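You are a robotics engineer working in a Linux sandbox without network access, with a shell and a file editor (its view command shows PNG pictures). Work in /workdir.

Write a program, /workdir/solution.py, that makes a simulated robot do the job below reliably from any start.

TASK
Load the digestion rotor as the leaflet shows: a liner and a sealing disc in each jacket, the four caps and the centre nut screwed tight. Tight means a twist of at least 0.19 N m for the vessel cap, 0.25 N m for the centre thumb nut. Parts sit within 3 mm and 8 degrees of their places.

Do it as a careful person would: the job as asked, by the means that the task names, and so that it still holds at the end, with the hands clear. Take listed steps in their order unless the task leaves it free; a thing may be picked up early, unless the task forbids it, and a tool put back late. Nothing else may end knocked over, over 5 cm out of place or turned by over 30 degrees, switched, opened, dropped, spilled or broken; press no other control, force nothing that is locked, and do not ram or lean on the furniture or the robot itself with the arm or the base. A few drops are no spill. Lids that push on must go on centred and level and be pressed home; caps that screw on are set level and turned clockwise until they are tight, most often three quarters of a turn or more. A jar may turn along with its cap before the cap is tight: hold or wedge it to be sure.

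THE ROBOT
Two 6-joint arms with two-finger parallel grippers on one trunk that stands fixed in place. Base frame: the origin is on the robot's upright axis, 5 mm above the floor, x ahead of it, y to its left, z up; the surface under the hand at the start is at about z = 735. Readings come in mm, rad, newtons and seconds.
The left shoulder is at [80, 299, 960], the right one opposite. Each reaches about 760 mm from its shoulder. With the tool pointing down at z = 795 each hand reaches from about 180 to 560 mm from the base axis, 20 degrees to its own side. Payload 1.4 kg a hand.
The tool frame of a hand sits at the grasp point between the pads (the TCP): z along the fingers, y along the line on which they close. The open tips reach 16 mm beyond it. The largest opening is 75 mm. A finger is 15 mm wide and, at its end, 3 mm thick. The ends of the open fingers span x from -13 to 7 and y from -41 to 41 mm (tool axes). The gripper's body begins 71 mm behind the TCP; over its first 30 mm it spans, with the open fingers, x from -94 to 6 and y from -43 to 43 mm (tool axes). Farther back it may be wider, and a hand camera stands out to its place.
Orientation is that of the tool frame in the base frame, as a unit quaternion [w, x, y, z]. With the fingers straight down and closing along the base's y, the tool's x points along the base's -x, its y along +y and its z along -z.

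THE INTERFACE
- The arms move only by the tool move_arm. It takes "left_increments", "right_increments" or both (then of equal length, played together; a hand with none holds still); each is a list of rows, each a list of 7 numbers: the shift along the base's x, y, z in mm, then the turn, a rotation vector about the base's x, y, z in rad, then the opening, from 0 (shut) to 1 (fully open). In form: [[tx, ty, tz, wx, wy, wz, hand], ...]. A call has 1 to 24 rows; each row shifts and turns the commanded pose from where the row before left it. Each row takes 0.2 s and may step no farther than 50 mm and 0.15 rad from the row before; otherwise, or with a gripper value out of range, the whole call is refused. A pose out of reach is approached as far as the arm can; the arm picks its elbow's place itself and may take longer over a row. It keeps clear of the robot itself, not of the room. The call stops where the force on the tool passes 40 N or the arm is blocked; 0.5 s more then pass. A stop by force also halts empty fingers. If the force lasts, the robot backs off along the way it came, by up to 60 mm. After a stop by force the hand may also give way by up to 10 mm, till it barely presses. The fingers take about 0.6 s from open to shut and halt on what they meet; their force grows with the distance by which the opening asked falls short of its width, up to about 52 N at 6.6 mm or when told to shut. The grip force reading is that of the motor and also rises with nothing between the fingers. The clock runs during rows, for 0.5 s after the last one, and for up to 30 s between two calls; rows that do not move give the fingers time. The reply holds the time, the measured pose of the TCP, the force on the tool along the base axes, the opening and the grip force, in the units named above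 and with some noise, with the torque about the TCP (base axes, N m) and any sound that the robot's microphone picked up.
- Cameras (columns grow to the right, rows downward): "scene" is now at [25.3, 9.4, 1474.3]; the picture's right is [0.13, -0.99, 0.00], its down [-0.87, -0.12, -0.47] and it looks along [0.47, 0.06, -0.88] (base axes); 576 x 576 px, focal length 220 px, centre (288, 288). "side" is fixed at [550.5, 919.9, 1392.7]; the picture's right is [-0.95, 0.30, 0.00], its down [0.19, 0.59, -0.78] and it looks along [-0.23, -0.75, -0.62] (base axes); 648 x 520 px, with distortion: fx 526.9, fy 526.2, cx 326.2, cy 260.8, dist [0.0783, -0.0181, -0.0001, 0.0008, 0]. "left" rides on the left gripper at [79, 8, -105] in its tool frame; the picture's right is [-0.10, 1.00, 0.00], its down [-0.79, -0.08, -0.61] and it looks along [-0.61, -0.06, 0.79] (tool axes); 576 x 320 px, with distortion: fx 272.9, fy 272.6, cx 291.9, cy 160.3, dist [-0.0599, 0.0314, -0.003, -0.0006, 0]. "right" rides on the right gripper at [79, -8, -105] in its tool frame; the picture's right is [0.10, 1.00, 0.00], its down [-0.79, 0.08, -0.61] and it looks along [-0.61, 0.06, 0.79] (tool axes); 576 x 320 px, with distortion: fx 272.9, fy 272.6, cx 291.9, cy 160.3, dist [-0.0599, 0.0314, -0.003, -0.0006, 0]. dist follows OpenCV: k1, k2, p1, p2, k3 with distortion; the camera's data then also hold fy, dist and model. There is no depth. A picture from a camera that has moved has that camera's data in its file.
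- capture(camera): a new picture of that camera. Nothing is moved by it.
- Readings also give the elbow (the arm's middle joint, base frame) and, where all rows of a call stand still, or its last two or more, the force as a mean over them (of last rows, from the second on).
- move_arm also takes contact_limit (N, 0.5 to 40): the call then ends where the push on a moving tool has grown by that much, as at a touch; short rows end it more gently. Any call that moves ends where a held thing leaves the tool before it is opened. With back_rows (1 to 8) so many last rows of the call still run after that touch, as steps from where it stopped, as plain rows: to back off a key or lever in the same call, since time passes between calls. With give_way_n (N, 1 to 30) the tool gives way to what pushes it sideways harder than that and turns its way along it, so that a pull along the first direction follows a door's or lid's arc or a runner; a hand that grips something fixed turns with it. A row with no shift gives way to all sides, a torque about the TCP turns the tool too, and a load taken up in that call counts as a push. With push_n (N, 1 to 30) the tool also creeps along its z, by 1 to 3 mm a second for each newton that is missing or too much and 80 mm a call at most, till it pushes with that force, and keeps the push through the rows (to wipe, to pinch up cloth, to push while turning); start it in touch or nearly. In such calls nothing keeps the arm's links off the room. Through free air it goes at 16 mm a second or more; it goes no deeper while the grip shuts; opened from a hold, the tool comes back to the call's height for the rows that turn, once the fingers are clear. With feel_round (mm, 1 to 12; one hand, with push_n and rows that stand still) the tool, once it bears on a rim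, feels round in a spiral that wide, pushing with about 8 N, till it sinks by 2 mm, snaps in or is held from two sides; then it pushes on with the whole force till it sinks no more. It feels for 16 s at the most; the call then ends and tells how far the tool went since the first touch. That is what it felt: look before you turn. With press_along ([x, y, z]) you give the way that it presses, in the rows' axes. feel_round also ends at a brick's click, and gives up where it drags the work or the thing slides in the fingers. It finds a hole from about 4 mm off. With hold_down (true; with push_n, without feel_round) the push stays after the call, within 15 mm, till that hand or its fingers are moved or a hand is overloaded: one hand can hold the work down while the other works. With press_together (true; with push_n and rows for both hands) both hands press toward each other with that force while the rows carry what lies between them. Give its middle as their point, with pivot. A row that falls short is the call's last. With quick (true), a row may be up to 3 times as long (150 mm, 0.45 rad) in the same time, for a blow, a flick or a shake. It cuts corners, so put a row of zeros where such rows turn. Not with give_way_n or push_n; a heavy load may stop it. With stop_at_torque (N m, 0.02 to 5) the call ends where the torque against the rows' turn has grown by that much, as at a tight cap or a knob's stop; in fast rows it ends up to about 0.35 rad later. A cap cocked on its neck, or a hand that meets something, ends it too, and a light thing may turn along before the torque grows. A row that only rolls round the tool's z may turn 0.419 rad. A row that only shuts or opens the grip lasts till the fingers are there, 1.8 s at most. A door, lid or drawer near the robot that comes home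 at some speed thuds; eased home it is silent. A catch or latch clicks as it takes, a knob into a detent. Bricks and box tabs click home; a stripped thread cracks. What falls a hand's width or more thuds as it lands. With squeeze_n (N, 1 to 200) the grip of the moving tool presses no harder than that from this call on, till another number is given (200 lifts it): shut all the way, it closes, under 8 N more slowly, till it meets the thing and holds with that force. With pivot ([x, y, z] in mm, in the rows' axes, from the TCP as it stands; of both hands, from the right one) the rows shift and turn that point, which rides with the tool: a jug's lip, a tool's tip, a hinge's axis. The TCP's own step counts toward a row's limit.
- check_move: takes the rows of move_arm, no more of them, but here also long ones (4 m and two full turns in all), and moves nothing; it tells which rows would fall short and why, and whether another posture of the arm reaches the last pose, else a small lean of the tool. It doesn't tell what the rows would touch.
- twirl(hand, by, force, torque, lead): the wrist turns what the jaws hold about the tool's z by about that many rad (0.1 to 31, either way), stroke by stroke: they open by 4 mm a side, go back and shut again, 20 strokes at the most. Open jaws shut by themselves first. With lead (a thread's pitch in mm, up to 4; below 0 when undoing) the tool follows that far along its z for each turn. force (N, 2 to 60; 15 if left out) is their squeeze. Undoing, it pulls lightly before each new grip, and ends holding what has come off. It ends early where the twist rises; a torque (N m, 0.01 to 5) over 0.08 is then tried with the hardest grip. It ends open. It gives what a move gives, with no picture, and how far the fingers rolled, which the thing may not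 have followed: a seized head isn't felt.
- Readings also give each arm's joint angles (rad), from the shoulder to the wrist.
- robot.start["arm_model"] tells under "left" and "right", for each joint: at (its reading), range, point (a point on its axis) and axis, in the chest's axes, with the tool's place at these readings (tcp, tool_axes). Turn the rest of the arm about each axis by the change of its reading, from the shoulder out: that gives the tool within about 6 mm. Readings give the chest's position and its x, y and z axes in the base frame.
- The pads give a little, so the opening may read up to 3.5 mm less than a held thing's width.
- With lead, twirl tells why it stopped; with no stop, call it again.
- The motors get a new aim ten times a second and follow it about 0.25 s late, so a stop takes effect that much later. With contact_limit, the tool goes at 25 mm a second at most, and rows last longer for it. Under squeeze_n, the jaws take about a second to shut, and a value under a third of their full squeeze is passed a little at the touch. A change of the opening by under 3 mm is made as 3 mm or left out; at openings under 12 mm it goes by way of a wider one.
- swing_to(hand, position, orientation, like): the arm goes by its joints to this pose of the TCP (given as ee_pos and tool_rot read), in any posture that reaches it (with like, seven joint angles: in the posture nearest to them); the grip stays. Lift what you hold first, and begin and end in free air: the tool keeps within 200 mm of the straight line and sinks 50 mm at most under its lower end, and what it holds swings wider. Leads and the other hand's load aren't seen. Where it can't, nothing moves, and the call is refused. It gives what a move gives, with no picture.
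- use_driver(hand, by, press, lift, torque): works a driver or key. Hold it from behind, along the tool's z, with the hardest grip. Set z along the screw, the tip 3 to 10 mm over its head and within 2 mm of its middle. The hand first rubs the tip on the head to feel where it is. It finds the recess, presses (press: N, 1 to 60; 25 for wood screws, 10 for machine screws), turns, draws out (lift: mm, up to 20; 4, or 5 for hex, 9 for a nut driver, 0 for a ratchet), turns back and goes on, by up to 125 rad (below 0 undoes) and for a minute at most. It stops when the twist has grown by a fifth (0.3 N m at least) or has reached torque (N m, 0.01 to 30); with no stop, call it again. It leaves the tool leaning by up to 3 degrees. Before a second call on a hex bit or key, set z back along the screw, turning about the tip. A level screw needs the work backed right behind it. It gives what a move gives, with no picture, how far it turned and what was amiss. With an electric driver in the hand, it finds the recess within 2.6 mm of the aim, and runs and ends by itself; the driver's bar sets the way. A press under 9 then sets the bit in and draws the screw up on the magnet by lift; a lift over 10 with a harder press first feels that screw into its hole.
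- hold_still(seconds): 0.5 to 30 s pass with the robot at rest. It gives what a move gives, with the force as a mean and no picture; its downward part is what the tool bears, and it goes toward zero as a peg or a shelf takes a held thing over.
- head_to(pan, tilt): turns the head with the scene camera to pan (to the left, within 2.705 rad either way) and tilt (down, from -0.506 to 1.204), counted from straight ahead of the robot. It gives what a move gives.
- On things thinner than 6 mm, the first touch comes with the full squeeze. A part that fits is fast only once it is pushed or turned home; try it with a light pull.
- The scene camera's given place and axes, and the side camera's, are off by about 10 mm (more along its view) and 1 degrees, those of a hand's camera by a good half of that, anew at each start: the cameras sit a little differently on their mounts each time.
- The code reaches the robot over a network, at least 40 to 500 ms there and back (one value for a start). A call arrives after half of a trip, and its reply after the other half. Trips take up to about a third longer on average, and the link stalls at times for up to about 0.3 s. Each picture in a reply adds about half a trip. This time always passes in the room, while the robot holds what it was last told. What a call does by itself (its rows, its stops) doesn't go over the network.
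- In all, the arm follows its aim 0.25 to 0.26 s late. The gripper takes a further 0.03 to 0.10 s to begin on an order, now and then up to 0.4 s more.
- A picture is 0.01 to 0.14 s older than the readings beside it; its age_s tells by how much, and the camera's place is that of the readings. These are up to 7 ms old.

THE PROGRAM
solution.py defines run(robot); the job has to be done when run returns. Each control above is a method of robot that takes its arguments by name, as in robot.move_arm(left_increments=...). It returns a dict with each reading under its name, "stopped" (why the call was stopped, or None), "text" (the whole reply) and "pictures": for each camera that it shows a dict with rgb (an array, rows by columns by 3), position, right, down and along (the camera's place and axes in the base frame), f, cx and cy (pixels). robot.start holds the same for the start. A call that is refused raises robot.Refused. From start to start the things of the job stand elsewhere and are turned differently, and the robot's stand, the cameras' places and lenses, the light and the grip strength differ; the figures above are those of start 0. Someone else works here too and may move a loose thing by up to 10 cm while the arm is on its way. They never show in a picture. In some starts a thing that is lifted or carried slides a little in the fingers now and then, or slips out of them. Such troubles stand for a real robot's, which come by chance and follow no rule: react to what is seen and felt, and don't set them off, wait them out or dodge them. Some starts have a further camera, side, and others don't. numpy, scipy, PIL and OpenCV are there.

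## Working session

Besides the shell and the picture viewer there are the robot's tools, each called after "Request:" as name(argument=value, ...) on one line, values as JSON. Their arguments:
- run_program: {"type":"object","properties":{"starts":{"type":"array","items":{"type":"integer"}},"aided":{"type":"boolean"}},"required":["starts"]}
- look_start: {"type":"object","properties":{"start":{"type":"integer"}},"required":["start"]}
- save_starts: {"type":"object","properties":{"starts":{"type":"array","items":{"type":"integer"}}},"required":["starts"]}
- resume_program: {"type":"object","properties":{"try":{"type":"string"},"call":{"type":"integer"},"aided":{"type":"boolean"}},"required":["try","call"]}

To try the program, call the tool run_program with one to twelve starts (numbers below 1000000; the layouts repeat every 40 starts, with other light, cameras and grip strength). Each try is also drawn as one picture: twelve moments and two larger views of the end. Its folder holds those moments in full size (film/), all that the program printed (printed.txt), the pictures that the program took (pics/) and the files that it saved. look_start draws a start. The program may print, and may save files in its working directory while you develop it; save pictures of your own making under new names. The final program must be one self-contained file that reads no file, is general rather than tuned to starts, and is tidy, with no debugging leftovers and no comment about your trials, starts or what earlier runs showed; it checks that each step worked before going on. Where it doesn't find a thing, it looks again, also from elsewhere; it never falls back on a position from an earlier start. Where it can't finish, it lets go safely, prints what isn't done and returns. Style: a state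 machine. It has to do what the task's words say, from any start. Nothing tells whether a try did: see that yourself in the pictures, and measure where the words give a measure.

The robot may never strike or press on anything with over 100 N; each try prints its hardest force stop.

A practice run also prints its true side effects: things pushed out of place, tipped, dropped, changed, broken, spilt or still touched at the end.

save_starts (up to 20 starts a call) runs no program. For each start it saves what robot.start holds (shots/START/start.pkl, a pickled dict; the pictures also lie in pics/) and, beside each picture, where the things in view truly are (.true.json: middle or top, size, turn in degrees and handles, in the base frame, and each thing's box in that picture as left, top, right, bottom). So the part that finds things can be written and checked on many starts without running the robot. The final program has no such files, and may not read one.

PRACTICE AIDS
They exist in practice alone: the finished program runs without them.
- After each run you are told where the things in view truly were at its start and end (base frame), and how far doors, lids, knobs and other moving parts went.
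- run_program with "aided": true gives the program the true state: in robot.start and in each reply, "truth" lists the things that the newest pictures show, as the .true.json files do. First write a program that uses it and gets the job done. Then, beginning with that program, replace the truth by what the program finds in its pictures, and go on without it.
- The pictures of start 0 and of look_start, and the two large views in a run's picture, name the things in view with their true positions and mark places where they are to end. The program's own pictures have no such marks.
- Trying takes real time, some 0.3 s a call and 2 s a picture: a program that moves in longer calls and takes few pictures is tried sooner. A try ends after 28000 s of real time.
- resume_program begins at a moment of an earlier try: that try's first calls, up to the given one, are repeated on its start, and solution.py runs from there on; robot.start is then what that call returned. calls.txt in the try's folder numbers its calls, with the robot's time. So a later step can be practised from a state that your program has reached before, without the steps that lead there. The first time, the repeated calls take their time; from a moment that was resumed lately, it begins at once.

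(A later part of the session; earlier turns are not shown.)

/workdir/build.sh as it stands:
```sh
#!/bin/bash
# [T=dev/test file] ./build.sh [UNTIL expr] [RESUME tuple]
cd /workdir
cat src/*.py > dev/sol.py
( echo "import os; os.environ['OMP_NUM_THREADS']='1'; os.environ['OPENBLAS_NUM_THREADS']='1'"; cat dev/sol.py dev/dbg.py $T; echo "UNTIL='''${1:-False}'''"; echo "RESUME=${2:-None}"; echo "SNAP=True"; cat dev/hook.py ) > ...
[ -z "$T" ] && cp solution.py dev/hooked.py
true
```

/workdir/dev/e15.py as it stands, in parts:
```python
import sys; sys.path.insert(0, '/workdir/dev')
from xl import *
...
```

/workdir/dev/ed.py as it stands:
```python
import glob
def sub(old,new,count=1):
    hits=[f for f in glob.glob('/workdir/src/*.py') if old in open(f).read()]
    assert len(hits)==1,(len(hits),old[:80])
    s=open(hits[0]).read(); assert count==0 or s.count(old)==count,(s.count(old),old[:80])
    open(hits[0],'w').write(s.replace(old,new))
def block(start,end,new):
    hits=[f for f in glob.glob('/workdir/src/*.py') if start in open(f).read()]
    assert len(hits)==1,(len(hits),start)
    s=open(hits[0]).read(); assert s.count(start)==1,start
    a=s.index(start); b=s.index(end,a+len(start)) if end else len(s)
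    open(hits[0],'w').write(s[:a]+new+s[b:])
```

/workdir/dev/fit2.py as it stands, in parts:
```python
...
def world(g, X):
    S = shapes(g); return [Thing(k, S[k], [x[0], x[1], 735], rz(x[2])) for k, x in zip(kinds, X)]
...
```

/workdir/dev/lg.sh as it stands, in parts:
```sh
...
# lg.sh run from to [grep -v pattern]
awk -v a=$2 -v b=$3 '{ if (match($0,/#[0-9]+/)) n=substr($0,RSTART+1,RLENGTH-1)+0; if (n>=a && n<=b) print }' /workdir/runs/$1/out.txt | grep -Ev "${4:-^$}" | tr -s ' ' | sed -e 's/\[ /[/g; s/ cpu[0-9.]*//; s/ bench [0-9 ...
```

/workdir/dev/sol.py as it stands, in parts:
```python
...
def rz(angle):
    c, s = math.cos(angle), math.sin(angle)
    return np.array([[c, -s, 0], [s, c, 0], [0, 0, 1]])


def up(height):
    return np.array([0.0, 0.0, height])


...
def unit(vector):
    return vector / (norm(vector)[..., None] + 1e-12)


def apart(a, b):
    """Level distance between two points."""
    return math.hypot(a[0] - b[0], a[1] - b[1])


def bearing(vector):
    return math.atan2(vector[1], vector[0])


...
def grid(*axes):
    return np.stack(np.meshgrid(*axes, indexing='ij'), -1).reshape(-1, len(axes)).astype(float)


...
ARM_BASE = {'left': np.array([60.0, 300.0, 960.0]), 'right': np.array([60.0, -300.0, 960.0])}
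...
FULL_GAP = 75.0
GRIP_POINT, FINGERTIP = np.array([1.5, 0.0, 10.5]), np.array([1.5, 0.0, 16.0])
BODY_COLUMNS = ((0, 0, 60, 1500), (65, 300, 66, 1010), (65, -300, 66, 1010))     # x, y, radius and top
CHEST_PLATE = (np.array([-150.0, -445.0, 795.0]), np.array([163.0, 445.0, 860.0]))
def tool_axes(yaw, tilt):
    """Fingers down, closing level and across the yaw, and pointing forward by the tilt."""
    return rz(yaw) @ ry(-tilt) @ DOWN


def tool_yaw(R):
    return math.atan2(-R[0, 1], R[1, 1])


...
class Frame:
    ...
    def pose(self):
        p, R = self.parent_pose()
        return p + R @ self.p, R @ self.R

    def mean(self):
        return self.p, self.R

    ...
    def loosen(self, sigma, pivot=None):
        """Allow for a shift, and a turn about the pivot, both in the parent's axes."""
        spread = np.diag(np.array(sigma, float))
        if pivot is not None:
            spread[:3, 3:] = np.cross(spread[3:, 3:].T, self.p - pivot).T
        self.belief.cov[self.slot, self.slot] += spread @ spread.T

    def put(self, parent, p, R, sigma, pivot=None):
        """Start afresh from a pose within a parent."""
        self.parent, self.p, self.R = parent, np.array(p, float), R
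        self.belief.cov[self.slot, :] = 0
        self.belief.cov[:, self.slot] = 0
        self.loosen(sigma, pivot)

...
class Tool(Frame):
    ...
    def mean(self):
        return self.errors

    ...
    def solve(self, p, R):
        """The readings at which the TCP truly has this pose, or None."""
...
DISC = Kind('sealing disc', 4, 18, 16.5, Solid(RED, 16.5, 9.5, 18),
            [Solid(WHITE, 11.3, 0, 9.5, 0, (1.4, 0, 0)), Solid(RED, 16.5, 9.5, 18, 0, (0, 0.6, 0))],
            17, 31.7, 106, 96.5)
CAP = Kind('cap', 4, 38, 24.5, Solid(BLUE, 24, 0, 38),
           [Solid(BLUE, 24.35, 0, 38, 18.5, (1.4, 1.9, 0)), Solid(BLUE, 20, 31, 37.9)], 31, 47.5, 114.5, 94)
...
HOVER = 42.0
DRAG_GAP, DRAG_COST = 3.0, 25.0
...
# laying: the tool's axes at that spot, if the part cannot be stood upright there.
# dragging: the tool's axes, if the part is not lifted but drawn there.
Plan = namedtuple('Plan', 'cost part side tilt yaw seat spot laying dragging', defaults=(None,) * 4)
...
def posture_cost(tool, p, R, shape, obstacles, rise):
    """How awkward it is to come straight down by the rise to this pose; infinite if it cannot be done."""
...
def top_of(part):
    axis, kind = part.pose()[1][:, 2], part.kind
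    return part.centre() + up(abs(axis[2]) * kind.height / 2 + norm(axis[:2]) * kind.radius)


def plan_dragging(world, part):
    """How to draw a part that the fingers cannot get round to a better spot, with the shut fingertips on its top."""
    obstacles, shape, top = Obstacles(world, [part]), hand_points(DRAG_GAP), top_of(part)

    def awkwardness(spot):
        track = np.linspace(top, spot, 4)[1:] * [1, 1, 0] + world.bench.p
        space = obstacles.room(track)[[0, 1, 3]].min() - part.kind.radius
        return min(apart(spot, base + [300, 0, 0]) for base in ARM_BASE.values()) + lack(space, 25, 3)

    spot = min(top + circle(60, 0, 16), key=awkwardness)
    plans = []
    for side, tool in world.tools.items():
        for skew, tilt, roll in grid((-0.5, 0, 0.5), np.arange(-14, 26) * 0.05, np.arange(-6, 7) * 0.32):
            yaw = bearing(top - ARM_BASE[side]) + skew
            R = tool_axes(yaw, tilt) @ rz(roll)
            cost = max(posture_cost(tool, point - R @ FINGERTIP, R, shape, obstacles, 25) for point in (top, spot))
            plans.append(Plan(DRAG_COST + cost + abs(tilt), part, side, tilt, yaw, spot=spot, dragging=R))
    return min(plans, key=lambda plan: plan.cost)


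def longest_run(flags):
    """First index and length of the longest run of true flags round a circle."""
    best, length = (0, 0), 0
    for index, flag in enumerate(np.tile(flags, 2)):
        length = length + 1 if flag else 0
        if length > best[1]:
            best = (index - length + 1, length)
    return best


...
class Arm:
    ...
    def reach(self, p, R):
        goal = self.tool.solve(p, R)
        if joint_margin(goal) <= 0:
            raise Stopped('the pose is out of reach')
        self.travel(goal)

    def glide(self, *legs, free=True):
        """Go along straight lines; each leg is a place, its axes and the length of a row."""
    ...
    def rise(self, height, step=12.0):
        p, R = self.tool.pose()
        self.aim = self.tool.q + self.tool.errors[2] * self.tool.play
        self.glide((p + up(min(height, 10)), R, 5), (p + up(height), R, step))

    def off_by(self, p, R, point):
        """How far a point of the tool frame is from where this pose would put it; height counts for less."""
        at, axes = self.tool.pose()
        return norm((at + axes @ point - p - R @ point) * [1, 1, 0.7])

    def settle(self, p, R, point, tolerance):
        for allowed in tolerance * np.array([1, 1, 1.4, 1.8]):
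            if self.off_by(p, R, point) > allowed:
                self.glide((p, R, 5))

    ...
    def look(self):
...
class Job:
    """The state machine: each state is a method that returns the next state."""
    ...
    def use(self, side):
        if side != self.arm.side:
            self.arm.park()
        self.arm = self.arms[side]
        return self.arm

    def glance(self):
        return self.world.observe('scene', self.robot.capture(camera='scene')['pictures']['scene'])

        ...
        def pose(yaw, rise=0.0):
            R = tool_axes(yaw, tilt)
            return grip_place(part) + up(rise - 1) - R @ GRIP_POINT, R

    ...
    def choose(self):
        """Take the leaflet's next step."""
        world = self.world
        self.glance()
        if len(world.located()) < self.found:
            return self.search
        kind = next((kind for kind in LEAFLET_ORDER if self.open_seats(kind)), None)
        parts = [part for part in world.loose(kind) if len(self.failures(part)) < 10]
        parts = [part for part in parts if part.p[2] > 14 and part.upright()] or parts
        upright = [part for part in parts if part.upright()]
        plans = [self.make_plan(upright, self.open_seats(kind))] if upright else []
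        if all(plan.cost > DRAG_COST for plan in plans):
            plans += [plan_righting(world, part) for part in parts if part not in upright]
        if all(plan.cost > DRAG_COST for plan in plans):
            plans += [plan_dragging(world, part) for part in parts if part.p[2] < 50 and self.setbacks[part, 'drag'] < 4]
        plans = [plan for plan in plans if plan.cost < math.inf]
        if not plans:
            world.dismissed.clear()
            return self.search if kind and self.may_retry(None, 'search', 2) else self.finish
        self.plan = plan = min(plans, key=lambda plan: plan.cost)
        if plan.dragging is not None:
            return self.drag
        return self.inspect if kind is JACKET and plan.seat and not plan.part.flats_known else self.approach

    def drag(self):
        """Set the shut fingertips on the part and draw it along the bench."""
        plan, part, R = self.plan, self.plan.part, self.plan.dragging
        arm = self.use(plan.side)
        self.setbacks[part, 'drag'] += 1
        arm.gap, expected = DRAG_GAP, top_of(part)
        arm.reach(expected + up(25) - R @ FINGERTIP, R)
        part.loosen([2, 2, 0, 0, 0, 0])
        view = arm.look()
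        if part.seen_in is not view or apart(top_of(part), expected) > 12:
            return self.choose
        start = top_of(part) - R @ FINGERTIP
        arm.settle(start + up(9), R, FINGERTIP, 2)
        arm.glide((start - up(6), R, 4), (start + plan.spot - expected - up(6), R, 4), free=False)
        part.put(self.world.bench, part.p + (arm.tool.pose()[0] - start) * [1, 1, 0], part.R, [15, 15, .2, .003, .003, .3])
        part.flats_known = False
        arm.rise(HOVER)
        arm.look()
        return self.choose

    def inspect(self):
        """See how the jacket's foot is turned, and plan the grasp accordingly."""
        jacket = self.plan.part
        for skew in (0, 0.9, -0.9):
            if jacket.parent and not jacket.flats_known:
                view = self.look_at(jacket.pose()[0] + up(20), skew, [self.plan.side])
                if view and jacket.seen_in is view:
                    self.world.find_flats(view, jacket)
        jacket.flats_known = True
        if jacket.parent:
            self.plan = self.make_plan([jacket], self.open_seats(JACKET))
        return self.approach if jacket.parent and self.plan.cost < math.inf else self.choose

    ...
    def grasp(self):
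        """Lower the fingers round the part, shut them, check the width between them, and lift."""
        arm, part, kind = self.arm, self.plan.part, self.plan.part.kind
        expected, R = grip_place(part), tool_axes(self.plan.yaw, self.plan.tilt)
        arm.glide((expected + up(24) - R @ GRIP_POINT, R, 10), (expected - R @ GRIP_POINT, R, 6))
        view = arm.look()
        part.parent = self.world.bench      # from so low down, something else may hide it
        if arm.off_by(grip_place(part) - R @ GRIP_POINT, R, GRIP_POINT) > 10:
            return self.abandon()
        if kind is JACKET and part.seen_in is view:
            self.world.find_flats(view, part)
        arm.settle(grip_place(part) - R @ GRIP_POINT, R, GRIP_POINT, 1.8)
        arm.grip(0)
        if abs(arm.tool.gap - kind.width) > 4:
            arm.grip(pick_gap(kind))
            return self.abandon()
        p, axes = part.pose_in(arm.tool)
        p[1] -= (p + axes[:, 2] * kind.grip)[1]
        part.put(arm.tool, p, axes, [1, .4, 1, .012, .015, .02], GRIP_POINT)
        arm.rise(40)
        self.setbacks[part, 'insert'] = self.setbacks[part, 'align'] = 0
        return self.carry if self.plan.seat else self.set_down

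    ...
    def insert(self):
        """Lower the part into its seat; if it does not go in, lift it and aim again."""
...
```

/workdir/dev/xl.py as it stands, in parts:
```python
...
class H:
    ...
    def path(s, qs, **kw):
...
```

```bash
cd /workdir && for s in 8 17 36 11; do echo "--- $s"; sed -n '/ drag /,$p' runs/025_start$s/out.txt | grep -Ev "choose|look scene|^\[|^ \[|bias|errors" | tr -s ' ' | sed -e 's/\[ /[/g; s/ cpu[0-9.]*//; s/ bench [0-9.]*//; s/rotor \[[^]]*\] [-0-9.]*//; s/\] \[[-0-9 ]*\] F/] F/; s/ Tz.*//; s/ yaw [-0-9. ]* tilt/ tilt/' | cut -c1-120 | head -${N:-36}; done
```

```text
--- 8
== #15 t36 w38 drag shield 0 [741.8 -253.3 736.4] right cost 26.0 tilt 0.90 yaw 0.07 [681.8 -253.3 760.4]
 #16 move l n24 t43 p [271.8 508.7 1055.9] e [42.3 -4.9 -2.8] F [6 3 5]
 #17 move l n3 t44 p [232.3 513. 1058.5] e [2.8 -0.6 -0.3] F [3 2 2]
 #18 move r n23 t50 p [728.8 -244.8 794.8] e [-2.6 0.3 -3.1] F [-10 -1 2]
 #19 look right  s92
 truth [744.0, -241.0, 749.0] [-1.1 12.7 2. ] tilt 0
 #20 move r n4 t51 p [732.9 -245.1 779.6] e [-1.2 -1.5 -1.3] F [-12 0 2]
 #21 move r n19 t56 p [681.8 -245.2 776.4] e [7.8 -0.1 10.9] F [8 0 -2]
 #22 move r n6 t58 p [681. -245.5 815.5] e [-0.6 -0.2 -2.8] F [2 0 -3]
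 #23 look right  s90
 truth [694.0, -241.0, 749.0] [-1.7 11.9 1.7] tilt 0
 truth [694.0, -241.0, 749.0] [-1.3 12.1 2.5] tilt 0
== #24 t58 w59 drag sealing disc 12 [721.6 -31.7 734.3] right cost 35.6 tilt 0.85 yaw 0.89 [679.2 -74.1 752.3]
 #25 move r n24 t65 p [713.7 -95.1 833.7] e [1.9 -65.8 41.9] F [1 0 0]
 #26 move r n9 t67 p [710.9 -29. 789.9] e [-0.9 0.3 -1.9] F [-7 -4 3]
 #27 look right  d88
 truth [718.0, -20.0, 746.0] [-2.4 10.1 1.9] tilt 0
 #28 move r n4 t69 p [709.1 -27.7 772.6] e [-0.3 -0.7 -1.3] F [0 0 2]
 #29 move r n1 t70 p [708.2 -26.5 773.2] e [-0.6 -0.7 -0.7] F [6 1 -3]
 #30 move r n19 t75 p [667.8 -69.3 758. ] e [-0.5 1.4 -1.6] F [8 3 -3]
 #31 move r n6 t76 p [667.9 -68.4 799.4] e [0.5 1. -0.4] F [8 2 -3]
 #32 look right  r91 !d[677. -71.] GONE d
== #33 t76 w76 drag cap 8 [559.4 -352.2 735.5] right cost 25.2 tilt 0.20 yaw -0.10 [504. -329.2 773.5]
 #34 move r n24 t84 p [593.9 -293.2 819.5] e [34.2 48.3 3. ] F [-11 0 -1]
 #35 move r n9 t86 p [557.7 -338.2 817.6] e [-2.1 3.2 1.1] F [2 -1 3]
 #36 look right  s88 c100 c100 c99
 truth [560.0, -341.0, 756.0] [0.5 12.1 0.8] tilt 0
 #37 move r n4 t88 p [557. -342.5 800.1] e [-1.7 2.3 0.8] F [1 1 2]
 #38 move r n1 t89 p [555.6 -342.6 796.2] e [-3.1 2.2 -3.1] F [-8 1 1]
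 #39 move r n1 t90 p [557.9 -343.7 797.6] e [-1.3 1.2 -2.9] F [-2 1 -2]
 #40 move r n19 t94 p [500.2 -318.6 786.8] e [-3.2 1.6 2.1] F [6 -1 -1]
 #41 move r n6 t96 p [500.5 -318.4 828.4] e [0.2 0.2 -0.7] F [-2 0 -3]
 #42 look right  s91 c100 c98 !c[501. -328.]
 truth [519.0, -332.0, 762.0] [18.3 -4.4 6.8] tilt 90
 truth [519.0, -332.0, 762.0] [18.3 -4.4 6.7] tilt 90
== #43 t96 w93 finish cap 8 [500.7 -327.6 736.3] right cost 25.2 tilt 0.20 yaw -0.10 [504. -329.2 773.5]
--- 17
== #45 t90 w90 drag sealing disc 17 [173.2 272. 735. ] left cost 31.6 tilt -0.70 yaw 0.26 [233.2 272. 753. ]
 #46 move r n24 t100 p [252.7 -506.5 1054. ] e [23.1 7.1 -4.7] F [2 1 -2]
 #47 move r n2 t101 p [229.7 -515.4 1061.1] e [0.1 -1.7 2.4] F [4 -2 2]
 #48 move l n18 t105 p [184.8 272.8 777.8] e [-0.9 1. 1.3] F [1 1 4]
 #49 look left  j67 j100 c100 n95 d95
 truth [181.0, 271.0, 743.0] [7.6 -0.8 -0.6] tilt 0
 #50 move l n4 t107 p [183. 271.3 760.4] e [-1.4 0.2 0.3] F [-1 1 2]
 #51 move l n19 t112 p [246.1 272.1 744.9] e [0.8 -0.1 -0.7] F [-4 -1 3]
 #52 move l n5 t113 p [247.1 271.2 786.7] e [0.8 -0.7 -0.6] F [3 0 -3]
 #53 look left  j78 j99 c100 c100 d68 d74 n93 d95
 truth [171.0, 272.0, 743.0] [5.4 -1.1 -0.9] tilt 0
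 truth [171.0, 272.0, 743.0] [5.4 -1.1 -0.8] tilt 0
== #54 t113 w112 drag centre nut 16 [204.6 54.9 734.7] left cost 25.2 tilt -0.15 yaw -0.54 [204.6 114.9 758.7]
 #55 move l n19 t122 p [202.2 35.5 795.7] e [-1.2 0.5 0.6] F [0 0 2]
 #56 look left  d95 d100 n74
 #57 move l n4 t124 p [200.5 35.9 779. ] e [-1.3 1.4 0.5] F [1 0 2]
 #58 move l n1 t125 p [201.4 35.8 778.6] e [-0.4 1.8 0. ] F [-1 2 1]
 #59 move l n19 t130 p [206.8 86. 771.7] e [1.6 -10.6 8.3] F [1 -7 5]
 #60 move l n6 t132 p [206.9 83.9 813.2] e [-0.2 -1.6 -1.2] F [3 -1 -4]
 #61 look left  r92 d98 n75
== #62 t132 w128 drag sealing disc 11 [210.9 495.1 734.8] left cost 34.0 tilt 0.00 yaw 0.91 [253.4 452.7 752.8]
 #63 move l n24 t140 p [208.5 509.1 879.4] e [0.5 -2.6 85.5] F [3 3 2]
 #64 move l n4 t141 p [206.8 510.6 794.4] e [-1.2 -1.1 0.6] F [1 1 3]
 #65 look left  j100 d99 l93
 truth [218.0, 491.0, 743.0] [8.1 -4.5 -1.2] tilt 0
 #66 move l n4 t143 p [206.3 514.3 778.9] e [0.3 -1.5 0.1] F [1 0 3]
 #67 move l n20 t148 p [250.1 475.9 772.3] e [-3. 7. 8.6] F [-1 5 10]
 #68 move l n5 t150 p [249.9 476.3 813.3] e [-0.5 0.7 -1.6] F [-1 0 -4]
 #69 look left  j85 d97 l79 l99
 truth [257.0, 458.0, 743.0] [7.3 -3.3 -1.4] tilt 0
 truth [257.0, 458.0, 743.0] [7.1 -3.2 -1.4] tilt 0
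== #70 t150 w144 finish sealing disc 11 [249.9 461.2 735.4] left cost 34.0 tilt 0.00 yaw 0.91 [253.4 452.7 752.8]
 #71 move l n9 t153 p [230.7 513.8 1057.7] e [1. 0.1 -1. ] F [2 0 -4]
== #71 t153 w145 report sealing disc 11 [249.9 461.2 735.4] left cost 34.0 tilt 0.00 yaw 0.91 [253.4 452.7 752.8]
Not done: 4 x jacket not in place, 4 x liner not in place, 4 x sealing disc not in place, 4 x cap not in place, 1 x shie
--- 36
== #15 t39 w39 drag cap 7 [771.6 -52.5 745.6] right cost 27.5 tilt 1.15 yaw 0.33 [716.2 -75.4 783.6]
 #16 move l n19 t44 p [230.2 514. 1059.7] e [0.6 0.3 1. ] F [1 -1 -3]
 #17 move r n24 t50 p [678.6 -233.3 1014.3] e [-77.1 -197.4 176.7] F [-5 -1 0]
 #18 move r n14 t53 p [754.8 -34. 841.5] e [-0.8 1.9 3.9] F [-4 -1 2]
 #19 look right  c97
 truth [769.0, -43.0, 766.0] [-0.1 12.7 -0.4] tilt 0
 #20 move r n4 t55 p [752.5 -40.1 819.8] e [-1.1 2.8 -0.2] F [3 2 2]
 #21 move r n1 t56 p [753.4 -41.5 821.5] e [-0.1 1. 1.5] F [5 2 -1]
 #22 move r n19 t60 p [696.8 -66.2 801.9] e [-0.6 0.2 -4.3] F [9 4 -4]
 #23 move r n6 t62 p [696.8 -66.7 841.3] e [0.6 0.3 -1.6] F [6 2 -6]
 #24 look right  c92
 truth [755.0, -51.0, 766.0] [4. 18.9 1. ] tilt 0
 truth [755.0, -51.0, 766.0] [3.9 19. 1. ] tilt 0
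== #25 t62 w63 drag sealing disc 11 [256.7 287. 745.9] left cost 25.1 tilt 0.00 yaw -0.07 [299.1 244.6 763.9]
 #26 move r n24 t71 p [361.2 -433.2 1007.6] e [131.6 80.5 -51.1] F [0 1 -3]
 #27 move r n12 t74 p [230.5 -515. 1057.9] e [0.9 -1.3 -0.8] F [0 1 -3]
 #28 move l n23 t79 p [254.4 290.8 805.9] e [-1.2 -0.5 0.3] F [0 1 2]
 #29 look left  r77 j89 d67 d98
 truth [254.0, 290.0, 756.0] [-1.9 4.6 1.1] tilt 0
 #30 move l n4 t81 p [255.8 289.3 788.7] e [-0.1 1. -0.6] F [0 1 2]
 #31 move l n19 t86 p [296.5 251.2 775.9] e [-3. 4.8 1.4] F [-2 2 1]
 #32 move l n5 t87 p [297.6 251.6 817.6] e [0.9 0.4 -0.8] F [2 0 -2]
 #33 look left  r86 j89 d77 !d[296. 248.] GONE d
== #34 t87 w85 drag sealing disc 12 [295.4 504.8 747.4] left cost 25.5 tilt 0.15 yaw 0.22 [337.8 462.4 765.4]
 #35 move l n24 t95 p [306.3 414.6 887.1] e [20.1 -88.7 84.5] F [-5 -4 -1]
 #36 move l n12 t98 p [287.2 502.7 803.6] e [1.1 -0.6 1. ] F [0 -1 2]
 #37 look left  j94 d99 l84
 truth [291.0, 507.0, 756.0] [-6.4 1.8 -0.8] tilt 0
 #38 move l n4 t99 p [286.5 501.9 787.3] e [0.3 -1.4 1. ] F [1 0 2]
 #39 move l n19 t104 p [335. 470.4 778.4] e [5.5 8.6 7.5] F [-4 -1 5]
 #40 move l n5 t105 p [334.9 470.8 820.5] e [-0.2 0.4 -0.4] F [-1 0 -3]
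 #41 look left  j81 j96 d98 l82
 truth [339.0, 476.0, 756.0] [-6.7 3.3 -0.7] tilt 0
 truth [339.0, 476.0, 756.0] [-6.2 2.9 -0.7] tilt 0
== #42 t105 w100 finish sealing disc 12 [345.2 473.1 747.7] left cost 25.5 tilt 0.15 yaw 0.22 [337.8 462.4 765.4]
 #43 move l n13 t109 p [230.8 513.8 1057.8] e [1.2 0.2 -1. ] F [0 -2 -5]
--- 11
== #15 t34 w36 drag sealing disc 11 [755.6 194.7 743. ] left cost 35.4 tilt 0.95 yaw -0.15 [755.6 134.7 761. ]
 #16 move l n17 t40 p [745.5 194.9 809.2] e [-0.6 -0.6 -1.4] F [3 -2 2]
 #17 look left  l76 !d[756. 195.]
 truth [753.0, 197.0, 759.0] [-3. 2.5 7.3] tilt 0
 truth [753.0, 197.0, 759.0] [-2.9 2.3 7.4] tilt 0
== #18 t40 w42 drag cap 6 [739.3 -212.3 742.6] right cost 26.0 tilt 0.95 yaw 0.13 [679.3 -212.3 780.6]
 #19 move l n24 t46 p [305. 535.1 1051.7] e [75.4 21.4 -7. ] F [5 4 5]
 #20 move l n5 t48 p [229.2 511.9 1060.1] e [-0.3 -1.8 1.4] F [2 1 2]
 #21 move r n24 t53 p [724.7 -213.5 825.3] e [-3.2 -5.4 0.6] F [-14 -4 1]
 #22 move r n1 t54 p [725. -209. 821.5] e [-3. -0.9 -3.2] F [-9 -2 2]
 #23 look right  c92 l68
 truth [740.0, -210.0, 769.0] [0.8 3.7 7.4] tilt 0
 #24 move r n4 t56 p [726.5 -205.7 805.9] e [-0.6 1.3 -1.8] F [-1 -1 2]
 #25 move r n19 t60 p [666.9 -207.4 790.7] e [-0.1 0.1 -1.4] F [7 2 -3]
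 #26 move r n5 t62 p [665.4 -207.7 831.7] e [-1.1 0.1 -1. ] F [-2 -1 -3]
 #27 look right  r91 c95 l56
 truth [740.0, -210.0, 769.0] [2.3 4. 7.6] tilt 0
 truth [740.0, -210.0, 769.0] [2.2 3.9 7.5] tilt 0
== #28 t62 w63 drag cap 7 [652.7 -287.5 742.5] right cost 25.6 tilt 0.55 yaw 0.02 [597.3 -310.4 780.5]
 #29 move r n9 t66 p [646.9 -282.2 827.9] e [-0.6 -1.1 1.1] F [-3 0 3]
 #30 look right  r98 c100 c99 l67
 truth [655.0, -285.0, 769.0] [1.3 3.6 6.3] tilt 0
 #31 move r n4 t67 p [647.4 -286.1 809.7] e [-1.2 -1.5 -0.7] F [-8 1 2]
 #32 move r n1 t68 p [648.3 -282.6 808.7] e [-0.1 -0.5 -1.7] F [1 -1 0]
 #33 move r n19 t73 p [592.4 -307.9 793.9] e [-0.7 0. -1. ] F [7 1 -2]
 #34 move r n6 t74 p [592.4 -308.2 834.4] e [0.3 -0.1 -1.7] F [-1 -1 -3]
 #35 look right  r96 s99 c93 c98
 truth [653.0, -279.0, 769.0] [3.8 6.2 4.8] tilt 0
 truth [653.0, -279.0, 769.0] [3.4 5.9 4.6] tilt 0
== #36 t74 w75 finish cap 7 [649.6 -284.9 745.4] right cost 25.6 tilt 0.55 yaw 0.02 [597.3 -310.4 780.5]
 #37 move r n18 t79 p [230.8 -515.5 1060.4] e [1.2 -1.8 1.7] F [3 -1 0]
== #37 t79 w78 report cap 7 [649.6 -284.9 745.4] right cost 25.6 tilt 0.55 yaw 0.02 [597.3 -310.4 780.5]
Not done: 4 x jacket not in place, 4 x liner not in place, 4 x sealing disc not in place, 4 x cap not in place, 1 x shie
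```

```bash
cd /workdir && cat > /tmp/e5.py <<'EOF'
import sys; sys.path.insert(0,'/workdir/dev')
from ed import *
block("    plans = []\n    for side, tool in world.tools.items():","def longest_run",'''    plans = []
    for side, tool in world.tools.items():
        for skew, tilt, roll in grid((-0.5, 0, 0.5), np.arange(-14, 26) * 0.05, np.arange(-6, 7) * 0.32):
            R = tool_axes(bearing(top - ARM_BASE[side]) + skew, tilt) @ rz(roll)
            for share in (0.5, 0.25, 0):    # a part drawn by its far side does not tip over
                offset = unit(top - spot) * share * part.kind.solids[-1].radius - R @ FINGERTIP
                cost = posture_cost(tool, top + offset, R, shape, obstacles, 25)
                cost += 0.3 * posture_cost(tool, spot + offset, R, shape, obstacles, 25) if cost < math.inf else 0
                plans.append(Plan(DRAG_COST + cost + abs(tilt) + 30 * (0.5 - share), part, side, tilt, tool_yaw(R),
                                  spot=spot, dragging=(offset, R)))
    return min(plans, key=lambda plan: plan.cost)


''')
sub("# dragging: the tool's axes, if the part is not lifted but drawn there.","# dragging: the tool's pose from the part's top, if the part is not lifted but drawn there.")
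block("        plan, part, R = self.plan, self.plan.part, self.plan.dragging","    def inspect",'''        plan, part, (offset, R) = self.plan, self.plan.part, self.plan.dragging
        arm = self.use(plan.side)
        self.setbacks[part, 'drag'] += 1
        arm.gap, step = DRAG_GAP, (plan.spot - top_of(part)) / 5
        arm.reach(top_of(part) + offset + up(25), R)
        part.loosen([2, 2, 0, 0, 0, 0])
        view = arm.look()
        if part.seen_in is not view or arm.off_by(top_of(part) + offset + up(25), R, FINGERTIP) > 15:
            return self.choose
        start = top_of(part) + offset
        arm.settle(start + up(9), R, FINGERTIP, 2)
        arm.glide((start - up(9), R, 4), free=False)
        for count in range(1, 6):
            arm.glide((start + count * step - up(9), R, 4), free=False)
            part.put(self.world.bench, part.p + step / 2, part.R, [6, 6, .2, .003, .003, .1])
            view = arm.look()
            if part.seen_in is not view or apart(arm.tool.pose()[0], top_of(part) + offset) > 6:
                break
        part.flats_known = False
        arm.rise(HOVER)
        arm.look()
        return self.choose

''')
EOF
python /tmp/e5.py && cat > dev/T_drag.py <<'EOF'

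def _choose(self):
    W=self.world; self.glance()
    if not hasattr(self,'todo'):
        ps=[p for p in W.parts if p.parent is W.bench and p.kind in (DISC,CAP)]
        ps.sort(key=lambda p:-abs(p.p[0]-440))
        self.todo=[ps[0],ps[0],ps[1]]
    if not self.todo: return self.finish
    p=self.todo.pop(0)
    if not p.parent: return self.choose
    self.plan=plan_dragging(W,p); print('ROLL',W.tools[self.plan.side].solve(top_of(p)+self.plan.dragging[0],self.plan.dragging[1]), self.plan.dragging[0]+self.plan.dragging[1]@FINGERTIP)
    return self.drag if self.plan.cost<math.inf else self.choose
Job.choose=_choose
EOF
T=dev/T_drag.py ./build.sh; cat > dev/dl.sh <<'EOF'
for d in /workdir/runs/$1*; do echo "--- $d"; sed -n '/ROLL/,$p' $d/out.txt | grep -E "ROLL| drag |truth|\|" | tr -s ' ' | sed -e 's/\[ /[/g; s/== #[0-9]* t[0-9]* w[0-9]*//; s/ yaw [-0-9. ]* tilt/ tilt/; s/\.0,/,/g; s/\.0\] \[[^]]*\]/]/; s/ truth//' | uniq | tr '\n' ' ' | sed 's/ROLL/\n/g'; echo; done
EOF
chmod +x dev/dl.sh
```

```text
(no output)
```

Request:
run_program(starts=[8,17,36], aided=true)

```text
start 8: the program ran to its end; ended at 103 s after 61 calls; force stops 0; side effects: none; picture: runs/026_start8/film.png
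truly, at the start (base frame, mm): pressure jacket middle [347.0, 135.0, 777.0], turned -33.0 degrees; sample liner middle [652.0, 400.0, 773.0], turned -144.0 degrees; sealing disc middle [461.0, 112.0, 746.0], turned -130.0 degrees; pressure jacket middle [559.0, 176.0, 777.0], turned -6.0 degrees; sample liner middle [471.0, 354.0, 773.0], turned 22.0 degrees; sealing disc middle [370.0, -38.0, 746.0], turned 49.0 degrees; pressure jacket middle [543.0, 415.0, 777.0], turned 155.0 degrees; sample liner middle [493.0, 209.0, 773.0], turned -97.0 degrees; sealing disc middle [718.0, -20.0, 746.0], turned -170.0 degrees; pressure jacket middle [534.0, 341.0, 777.0], turned 173.0 degrees; sample liner middle [558.0, 94.0, 773.0], turned -169.0 degrees; sealing disc middle [370.0, 226.0, 746.0], turned 177.0 degrees; rotor shield middle [744.0, -241.0, 749.0], turned 21.0 degrees; vessel cap middle [560.0, -341.0, 756.0], turned -49.0 degrees; vessel cap middle [541.0, -552.0, 756.0], turned -128.0 degrees; vessel cap middle [396.0, -335.0, 756.0], turned 160.0 degrees
truly, at the end (base frame, mm): pressure jacket middle [347.0, 135.0, 777.0], turned -33.0 degrees; sample liner middle [652.0, 400.0, 773.0], turned -144.0 degrees; sealing disc middle [461.0, 112.0, 746.0], turned -130.0 degrees; pressure jacket middle [559.0, 176.0, 777.0], turned -6.0 degrees; sample liner middle [471.0, 354.0, 773.0], turned 22.0 degrees; sealing disc middle [370.0, -38.0, 746.0], turned 49.0 degrees; pressure jacket middle [543.0, 415.0, 777.0], turned 155.0 degrees; sample liner middle [493.0, 209.0, 773.0], turned -97.0 degrees; sealing disc middle [683.0, -60.0, 746.0], turned -174.0 degrees; pressure jacket middle [534.0, 341.0, 777.0], turned 173.0 degrees; sample liner middle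 [558.0, 94.0, 773.0], turned -169.0 degrees; sealing disc middle [370.0, 226.0, 746.0], turned 177.0 degrees; rotor shield middle [744.0, -241.0, 749.0], turned 21.0 degrees; vessel cap middle [548.0, -335.0, 756.0], turned -48.0 degrees; vessel cap middle [541.0, -552.0, 756.0], turned -128.0 degrees; vessel cap middle [396.0, -335.0, 756.0], turned 160.0 degrees
t102 w107 n61 [0, 0, 0, 0, 0, 0] 0 survey1 search1 choose4 drag3 finish1 report1

start 17: the program ran to its end; ended at 162 s after 87 calls; force stops 0; side effects: none; picture: runs/026_start17/film.png
truly, at the start (base frame, mm): pressure jacket middle [228.0, 206.0, 774.0], turned -48.0 degrees; sample liner middle [503.0, 506.0, 770.0], turned -160.0 degrees; sealing disc middle [218.0, 491.0, 743.0], turned -113.0 degrees; pressure jacket middle [200.0, 332.0, 774.0], turned -143.0 degrees; sample liner middle [542.0, 399.0, 770.0], turned -146.0 degrees; sealing disc middle [300.0, 38.0, 743.0], turned 13.0 degrees; pressure jacket middle [379.0, 600.0, 774.0], turned -103.0 degrees; sample liner middle [205.0, 430.0, 750.0], turned 96.0 degrees; sealing disc middle [275.0, 130.0, 743.0], turned 89.0 degrees; pressure jacket middle [278.0, 625.0, 774.0], turned -63.0 degrees; sample liner middle [274.0, 402.0, 770.0], turned 159.0 degrees; sealing disc middle [181.0, 271.0, 743.0], turned 7.0 degrees; rotor shield middle [484.0, -79.0, 746.0], turned -167.0 degrees; vessel cap middle [334.0, -103.0, 753.0], turned -133.0 degrees; vessel cap middle [380.0, -368.0, 753.0], turned 137.0 degrees; vessel cap middle [497.0, -242.0, 753.0], turned -81.0 degrees
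truly, at the end (base frame, mm): pressure jacket middle [228.0, 206.0, 774.0], turned -48.0 degrees; sample liner middle [503.0, 506.0, 770.0], turned -160.0 degrees; sealing disc middle [262.0, 468.0, 743.0], turned -113.0 degrees; pressure jacket middle [200.0, 332.0, 774.0], turned -143.0 degrees; sample liner middle [542.0, 399.0, 770.0], turned -146.0 degrees; sealing disc middle [300.0, 38.0, 743.0], turned 13.0 degrees; pressure jacket middle [379.0, 600.0, 774.0], turned -103.0 degrees; sample liner middle [205.0, 430.0, 750.0], turned 96.0 degrees; sealing disc middle [275.0, 130.0, 743.0], turned 89.0 degrees; pressure jacket middle [278.0, 625.0, 774.0], turned -63.0 degrees; sample liner middle [274.0, 402.0, 770.0], turned 159.0 degrees; sealing disc middle [175.0, 271.0, 743.0], turned 8.0 degrees; rotor shield middle [484.0, -79.0, 746.0], turned -167.0 degrees; vessel cap middle [334.0, -103.0, 753.0], turned -133.0 degrees; vessel cap middle [380.0, -368.0, 753.0], turned 137.0 degrees; vessel cap middle [497.0, -242.0, 753.0], turned -81.0 degrees
t162 w157 n87 [0, 0, 0, 0, 0, 0] 0 survey1 search1 choose4 drag3 finish1 report1

start 36: the program ran to its end; ended at 109 s after 59 calls; force stops 0; side effects: none; picture: runs/026_start36/film.png
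truly, at the start (base frame, mm): pressure jacket middle [263.0, 627.0, 787.0], turned 2.0 degrees; sample liner middle [606.0, 389.0, 783.0], turned -174.0 degrees; sealing disc middle [254.0, 290.0, 756.0], turned -121.0 degrees; pressure jacket middle [320.0, 405.0, 787.0], turned -156.0 degrees; sample liner middle [596.0, 463.0, 783.0], turned 22.0 degrees; sealing disc middle [291.0, 507.0, 756.0], turned 131.0 degrees; pressure jacket middle [355.0, 520.0, 787.0], turned 168.0 degrees; sample liner middle [564.0, 718.0, 783.0], turned -160.0 degrees; sealing disc middle [415.0, 362.0, 756.0], turned -63.0 degrees; pressure jacket middle [316.0, 302.0, 787.0], turned -151.0 degrees; sample liner middle [225.0, 461.0, 783.0], turned -56.0 degrees; sealing disc middle [340.0, 199.0, 756.0], turned 38.0 degrees; rotor shield middle [543.0, 6.0, 759.0], turned 103.0 degrees; vessel cap middle [769.0, -43.0, 766.0], turned -68.0 degrees; vessel cap middle [314.0, 116.0, 766.0], turned 65.0 degrees; vessel cap middle [371.0, 19.0, 766.0], turned -138.0 degrees
truly, at the end (base frame, mm): pressure jacket middle [263.0, 627.0, 787.0], turned 2.0 degrees; sample liner middle [606.0, 389.0, 783.0], turned -174.0 degrees; sealing disc middle [254.0, 290.0, 756.0], turned -121.0 degrees; pressure jacket middle [320.0, 405.0, 787.0], turned -156.0 degrees; sample liner middle [596.0, 463.0, 783.0], turned 22.0 degrees; sealing disc middle [291.0, 507.0, 756.0], turned 131.0 degrees; pressure jacket middle [355.0, 520.0, 787.0], turned 168.0 degrees; sample liner middle [564.0, 718.0, 783.0], turned -160.0 degrees; sealing disc middle [415.0, 362.0, 756.0], turned -63.0 degrees; pressure jacket middle [316.0, 302.0, 787.0], turned -151.0 degrees; sample liner middle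 [225.0, 461.0, 783.0], turned -56.0 degrees; sealing disc middle [340.0, 199.0, 756.0], turned 38.0 degrees; rotor shield middle [543.0, 6.0, 759.0], turned 103.0 degrees; vessel cap middle [734.0, -58.0, 766.0], turned -69.0 degrees; vessel cap middle [314.0, 116.0, 766.0], turned 65.0 degrees; vessel cap middle [371.0, 19.0, 766.0], turned -138.0 degrees
t109 w109 n59 [0, 0, 0, 0, 0, 0] 0 survey1 search1 choose4 drag3 finish1 report1
```

```bash
cd /workdir && dev/dl.sh 026
```

```text
--- /workdir/runs/026_start17

 [-0.1 0.7 2.2 0.8 -0.2 -0.4] [0. 0. 0.]  drag sealing disc 17 [172.2 271.8 734.7] left cost 47.7 tilt -0.70 yaw -0.26 [232.2 271.8 752.7]  [181, 271, 743] tilt 0  [178, 271, 746] tilt 16  [175, 271, 743] tilt 0 
 [-0.1 0.7 2.3 0.8 -0.2 -0.4] [-8.2 0. 0. ]  drag sealing disc 17 [178.5 271.6 734.6] left cost 34.7 tilt -0.70 yaw -0.25 [238.5 271.6 752.6]  [175, 271, 743] tilt 0 
 [1.1 0.4 2.3 0.4 -0. 0.5] [-7.6 3.2 0. ]  drag sealing disc 11 [207.5 494.8 734.5] left cost 34.1 tilt 0.00 yaw 1.70 [262.9 471.8 752.5]  [218, 491, 743] tilt 0  [221, 490, 743] tilt 0  [228, 486, 743] tilt 0  [239, 481, 743] tilt 0  [250, 474, 743] tilt 0  [261, 468, 743] tilt 0  [262, 468, 743] tilt 0 
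--- /workdir/runs/026_start36

 [0.4 1.6 0.5 -0.2 -0. 1.2] [9.2 3.8 0. ]  drag cap 8 [772. -52.5 745.1] right cost 33.0 tilt 1.20 yaw 1.22 [716.6 -75.4 783.1]  [769, -43, 766] tilt 0  [766, -45, 766] tilt 0  [760, -46, 766] tilt 0  [752, -48, 766] tilt 0 
 [0.4 1.4 0.8 -0.3 -0. 0.9] [9.2 3.8 0. ]  drag cap 8 [750.3 -65.9 745.3] right cost 26.6 tilt 1.15 yaw 0.86 [694.9 -88.8 783.4]  [752, -48, 766] tilt 0  [749, -50, 766] tilt 0  [742, -53, 766] tilt 0  [734, -57, 766] tilt 0  [734, -58, 766] tilt 0 
 [-0.2 0.2 2.6 0.4 0. -1. ] [-5.8 5.8 0. ]  drag sealing disc 12 [256.9 287.5 746.1] left cost 25.2 tilt 0.00 yaw -1.20 [299.3 245. 764.1]  [254, 290, 756] tilt 0 
--- /workdir/runs/026_start8

 [0.3 1.5 0.6 0.2 0.1 -1.6] [5.8 5.8 0. ]  drag sealing disc 12 [721.4 -32.5 736.2] right cost 34.2 tilt 0.90 yaw -1.23 [679. -74.9 754.2]  [718, -20, 746] tilt 0  [714, -23, 747] tilt 0  [707, -30, 747] tilt 0  [698, -39, 747] tilt 0  [690, -48, 747] tilt 0  [681, -55, 747] tilt 0  [681, -56, 746] tilt 0 
 [0.3 1.3 0.7 0.5 0.1 -1.9] [3.2 7.6 0. ]  drag sealing disc 12 [687.5 -64.8 737.1] right cost 27.2 tilt 0.60 yaw -1.63 [664.5 -120.2 755.1]  [681, -56, 746] tilt 0  [684, -60, 746] tilt 0  [683, -60, 746] tilt 0 
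 [-0.1 1.1 1. 0.9 0. 0. ] [9.2 -3.8 0. ]  drag cap 8 [559.9 -350.9 736.2] right cost 25.3 tilt 0.25 yaw -0.10 [504.5 -328. 774.2]  [560, -341, 756] tilt 0  [555, -338, 756] tilt 0  [548, -335, 756] tilt 0 
```

```bash
cd /workdir && cat > /tmp/e6.py <<'EOF'
import sys; sys.path.insert(0,'/workdir/dev')
from ed import *
sub('''            for share in (0.5, 0.25, 0):    # a part drawn by its far side does not tip over
                offset = unit(top - spot) * share * part.kind.solids[-1].radius - R @ FINGERTIP
''','''            heights = shape @ R[2]
            tip = shape[heights < heights.min() + 2].mean(0)
            for share in (0.5, 0.25, 0) if tip[2] > 15 else ():     # a part drawn by its far side does not tip over
                offset = unit(top - spot) * share * part.kind.solids[-1].radius - R @ tip
''')
sub("GRIP_POINT, FINGERTIP = np.array([1.5, 0.0, 10.5]), np.array([1.5, 0.0, 16.0])\n","GRIP_POINT = np.array([1.5, 0.0, 10.5])\n")
sub("R, FINGERTIP","R, GRIP_POINT",2)
sub("self.setbacks[part, 'drag'] < 4","self.setbacks[part, 'drag'] < 8")
EOF
python /tmp/e6.py && ./build.sh && cd dev && python p1.py -8 "[17,8,36]"; grep -A3 "drag sealing disc 12" ../runs/026_start36/out.txt | cut -c1-150;  grep -A2 "drag sealing disc 17" ../runs/026_start17/out.txt | cut -c1-150
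```

```text
17 407,147 d14(173,271 t-0.6)
8 537,-53 j>8(535,415 t0.4) j9(526,341 t0.6) l>6(485,209 t0.4) dinf(710,-20 t-0.6)
36 487,219 l>5(556,718 t0.8) cinf(761,-43 t-0.6)
== #47 t79 w86 drag sealing disc 12 [256.9 287.5 746.1] left cost 25.2 tilt 0.00 yaw -1.20 [299.3 245.  764.1]
     #48 move r n24 t88 p [ 361.7 -443.5 1019.9] e [132.1  70.2 -38.9] [ 460   83  106 -298   91  384] F [-3  1 -5] Tz 0.11 gap 3.8
     #49 move r n10 t91 p [ 232.1 -513.5 1057.9] e [ 2.5  0.2 -0.8] [ 8  6 -3 -1 -2 -3] F [ 0  0 -3] Tz 0.07 gap 3.8
     #50 move l n24 t97 p [249.2 297.3 806.7] e [-0.2  0.7  1.4] [ 8 -5 -4  9 -4  3] F [ 2 -1  2] Tz 0.1 gap 2.4
== #52 t103 w98 drag sealing disc 17 [172.2 271.8 734.7] left cost 47.7 tilt -0.70 yaw -0.26 [232.2 271.8 752.7]
     #53 move r n24 t113 p [ 252.9 -508.  1058.8] e [23.3  5.8  0.1] [ 80  23 -18 -23  -5  -5] F [ 4 -2  3] Tz -0.05 gap 74.9
     #54 move r n2 t114 p [ 231.1 -516.2 1063.8] e [ 1.5 -2.5  5.1] [  3  -1 -17  -1  -7   0] F [ 4 -2  2] Tz -0.08 gap 74.9
--
== #63 t125 w120 drag sealing disc 17 [178.5 271.6 734.6] left cost 34.7 tilt -0.70 yaw -0.25 [238.5 271.6 752.6]
     #64 move l n2 t130 p [181.7 272.2 776.7] e [-0.8  0.5  0.7] [ 0  2 -1  6  1 -4] F [1 1 1] Tz -0.01 gap 3.6
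   #65 look left cpu0.1 bench 734.6 rotor [409.  148.3] 1.710 j66 j100 c100 n93
```

```bash
cd /workdir && python - <<'EOF'
import sys; sys.path.insert(0,'/workdir/dev')
from ed import *
sub('''        view = arm.look()
        if part.seen_in is not view or arm.off_by(top_of(part)''','''        arm.look()
        if part.parent is None or arm.off_by(top_of(part)''')
EOF
./build.sh "spy.n>2200"
```

```text
(no output)
```

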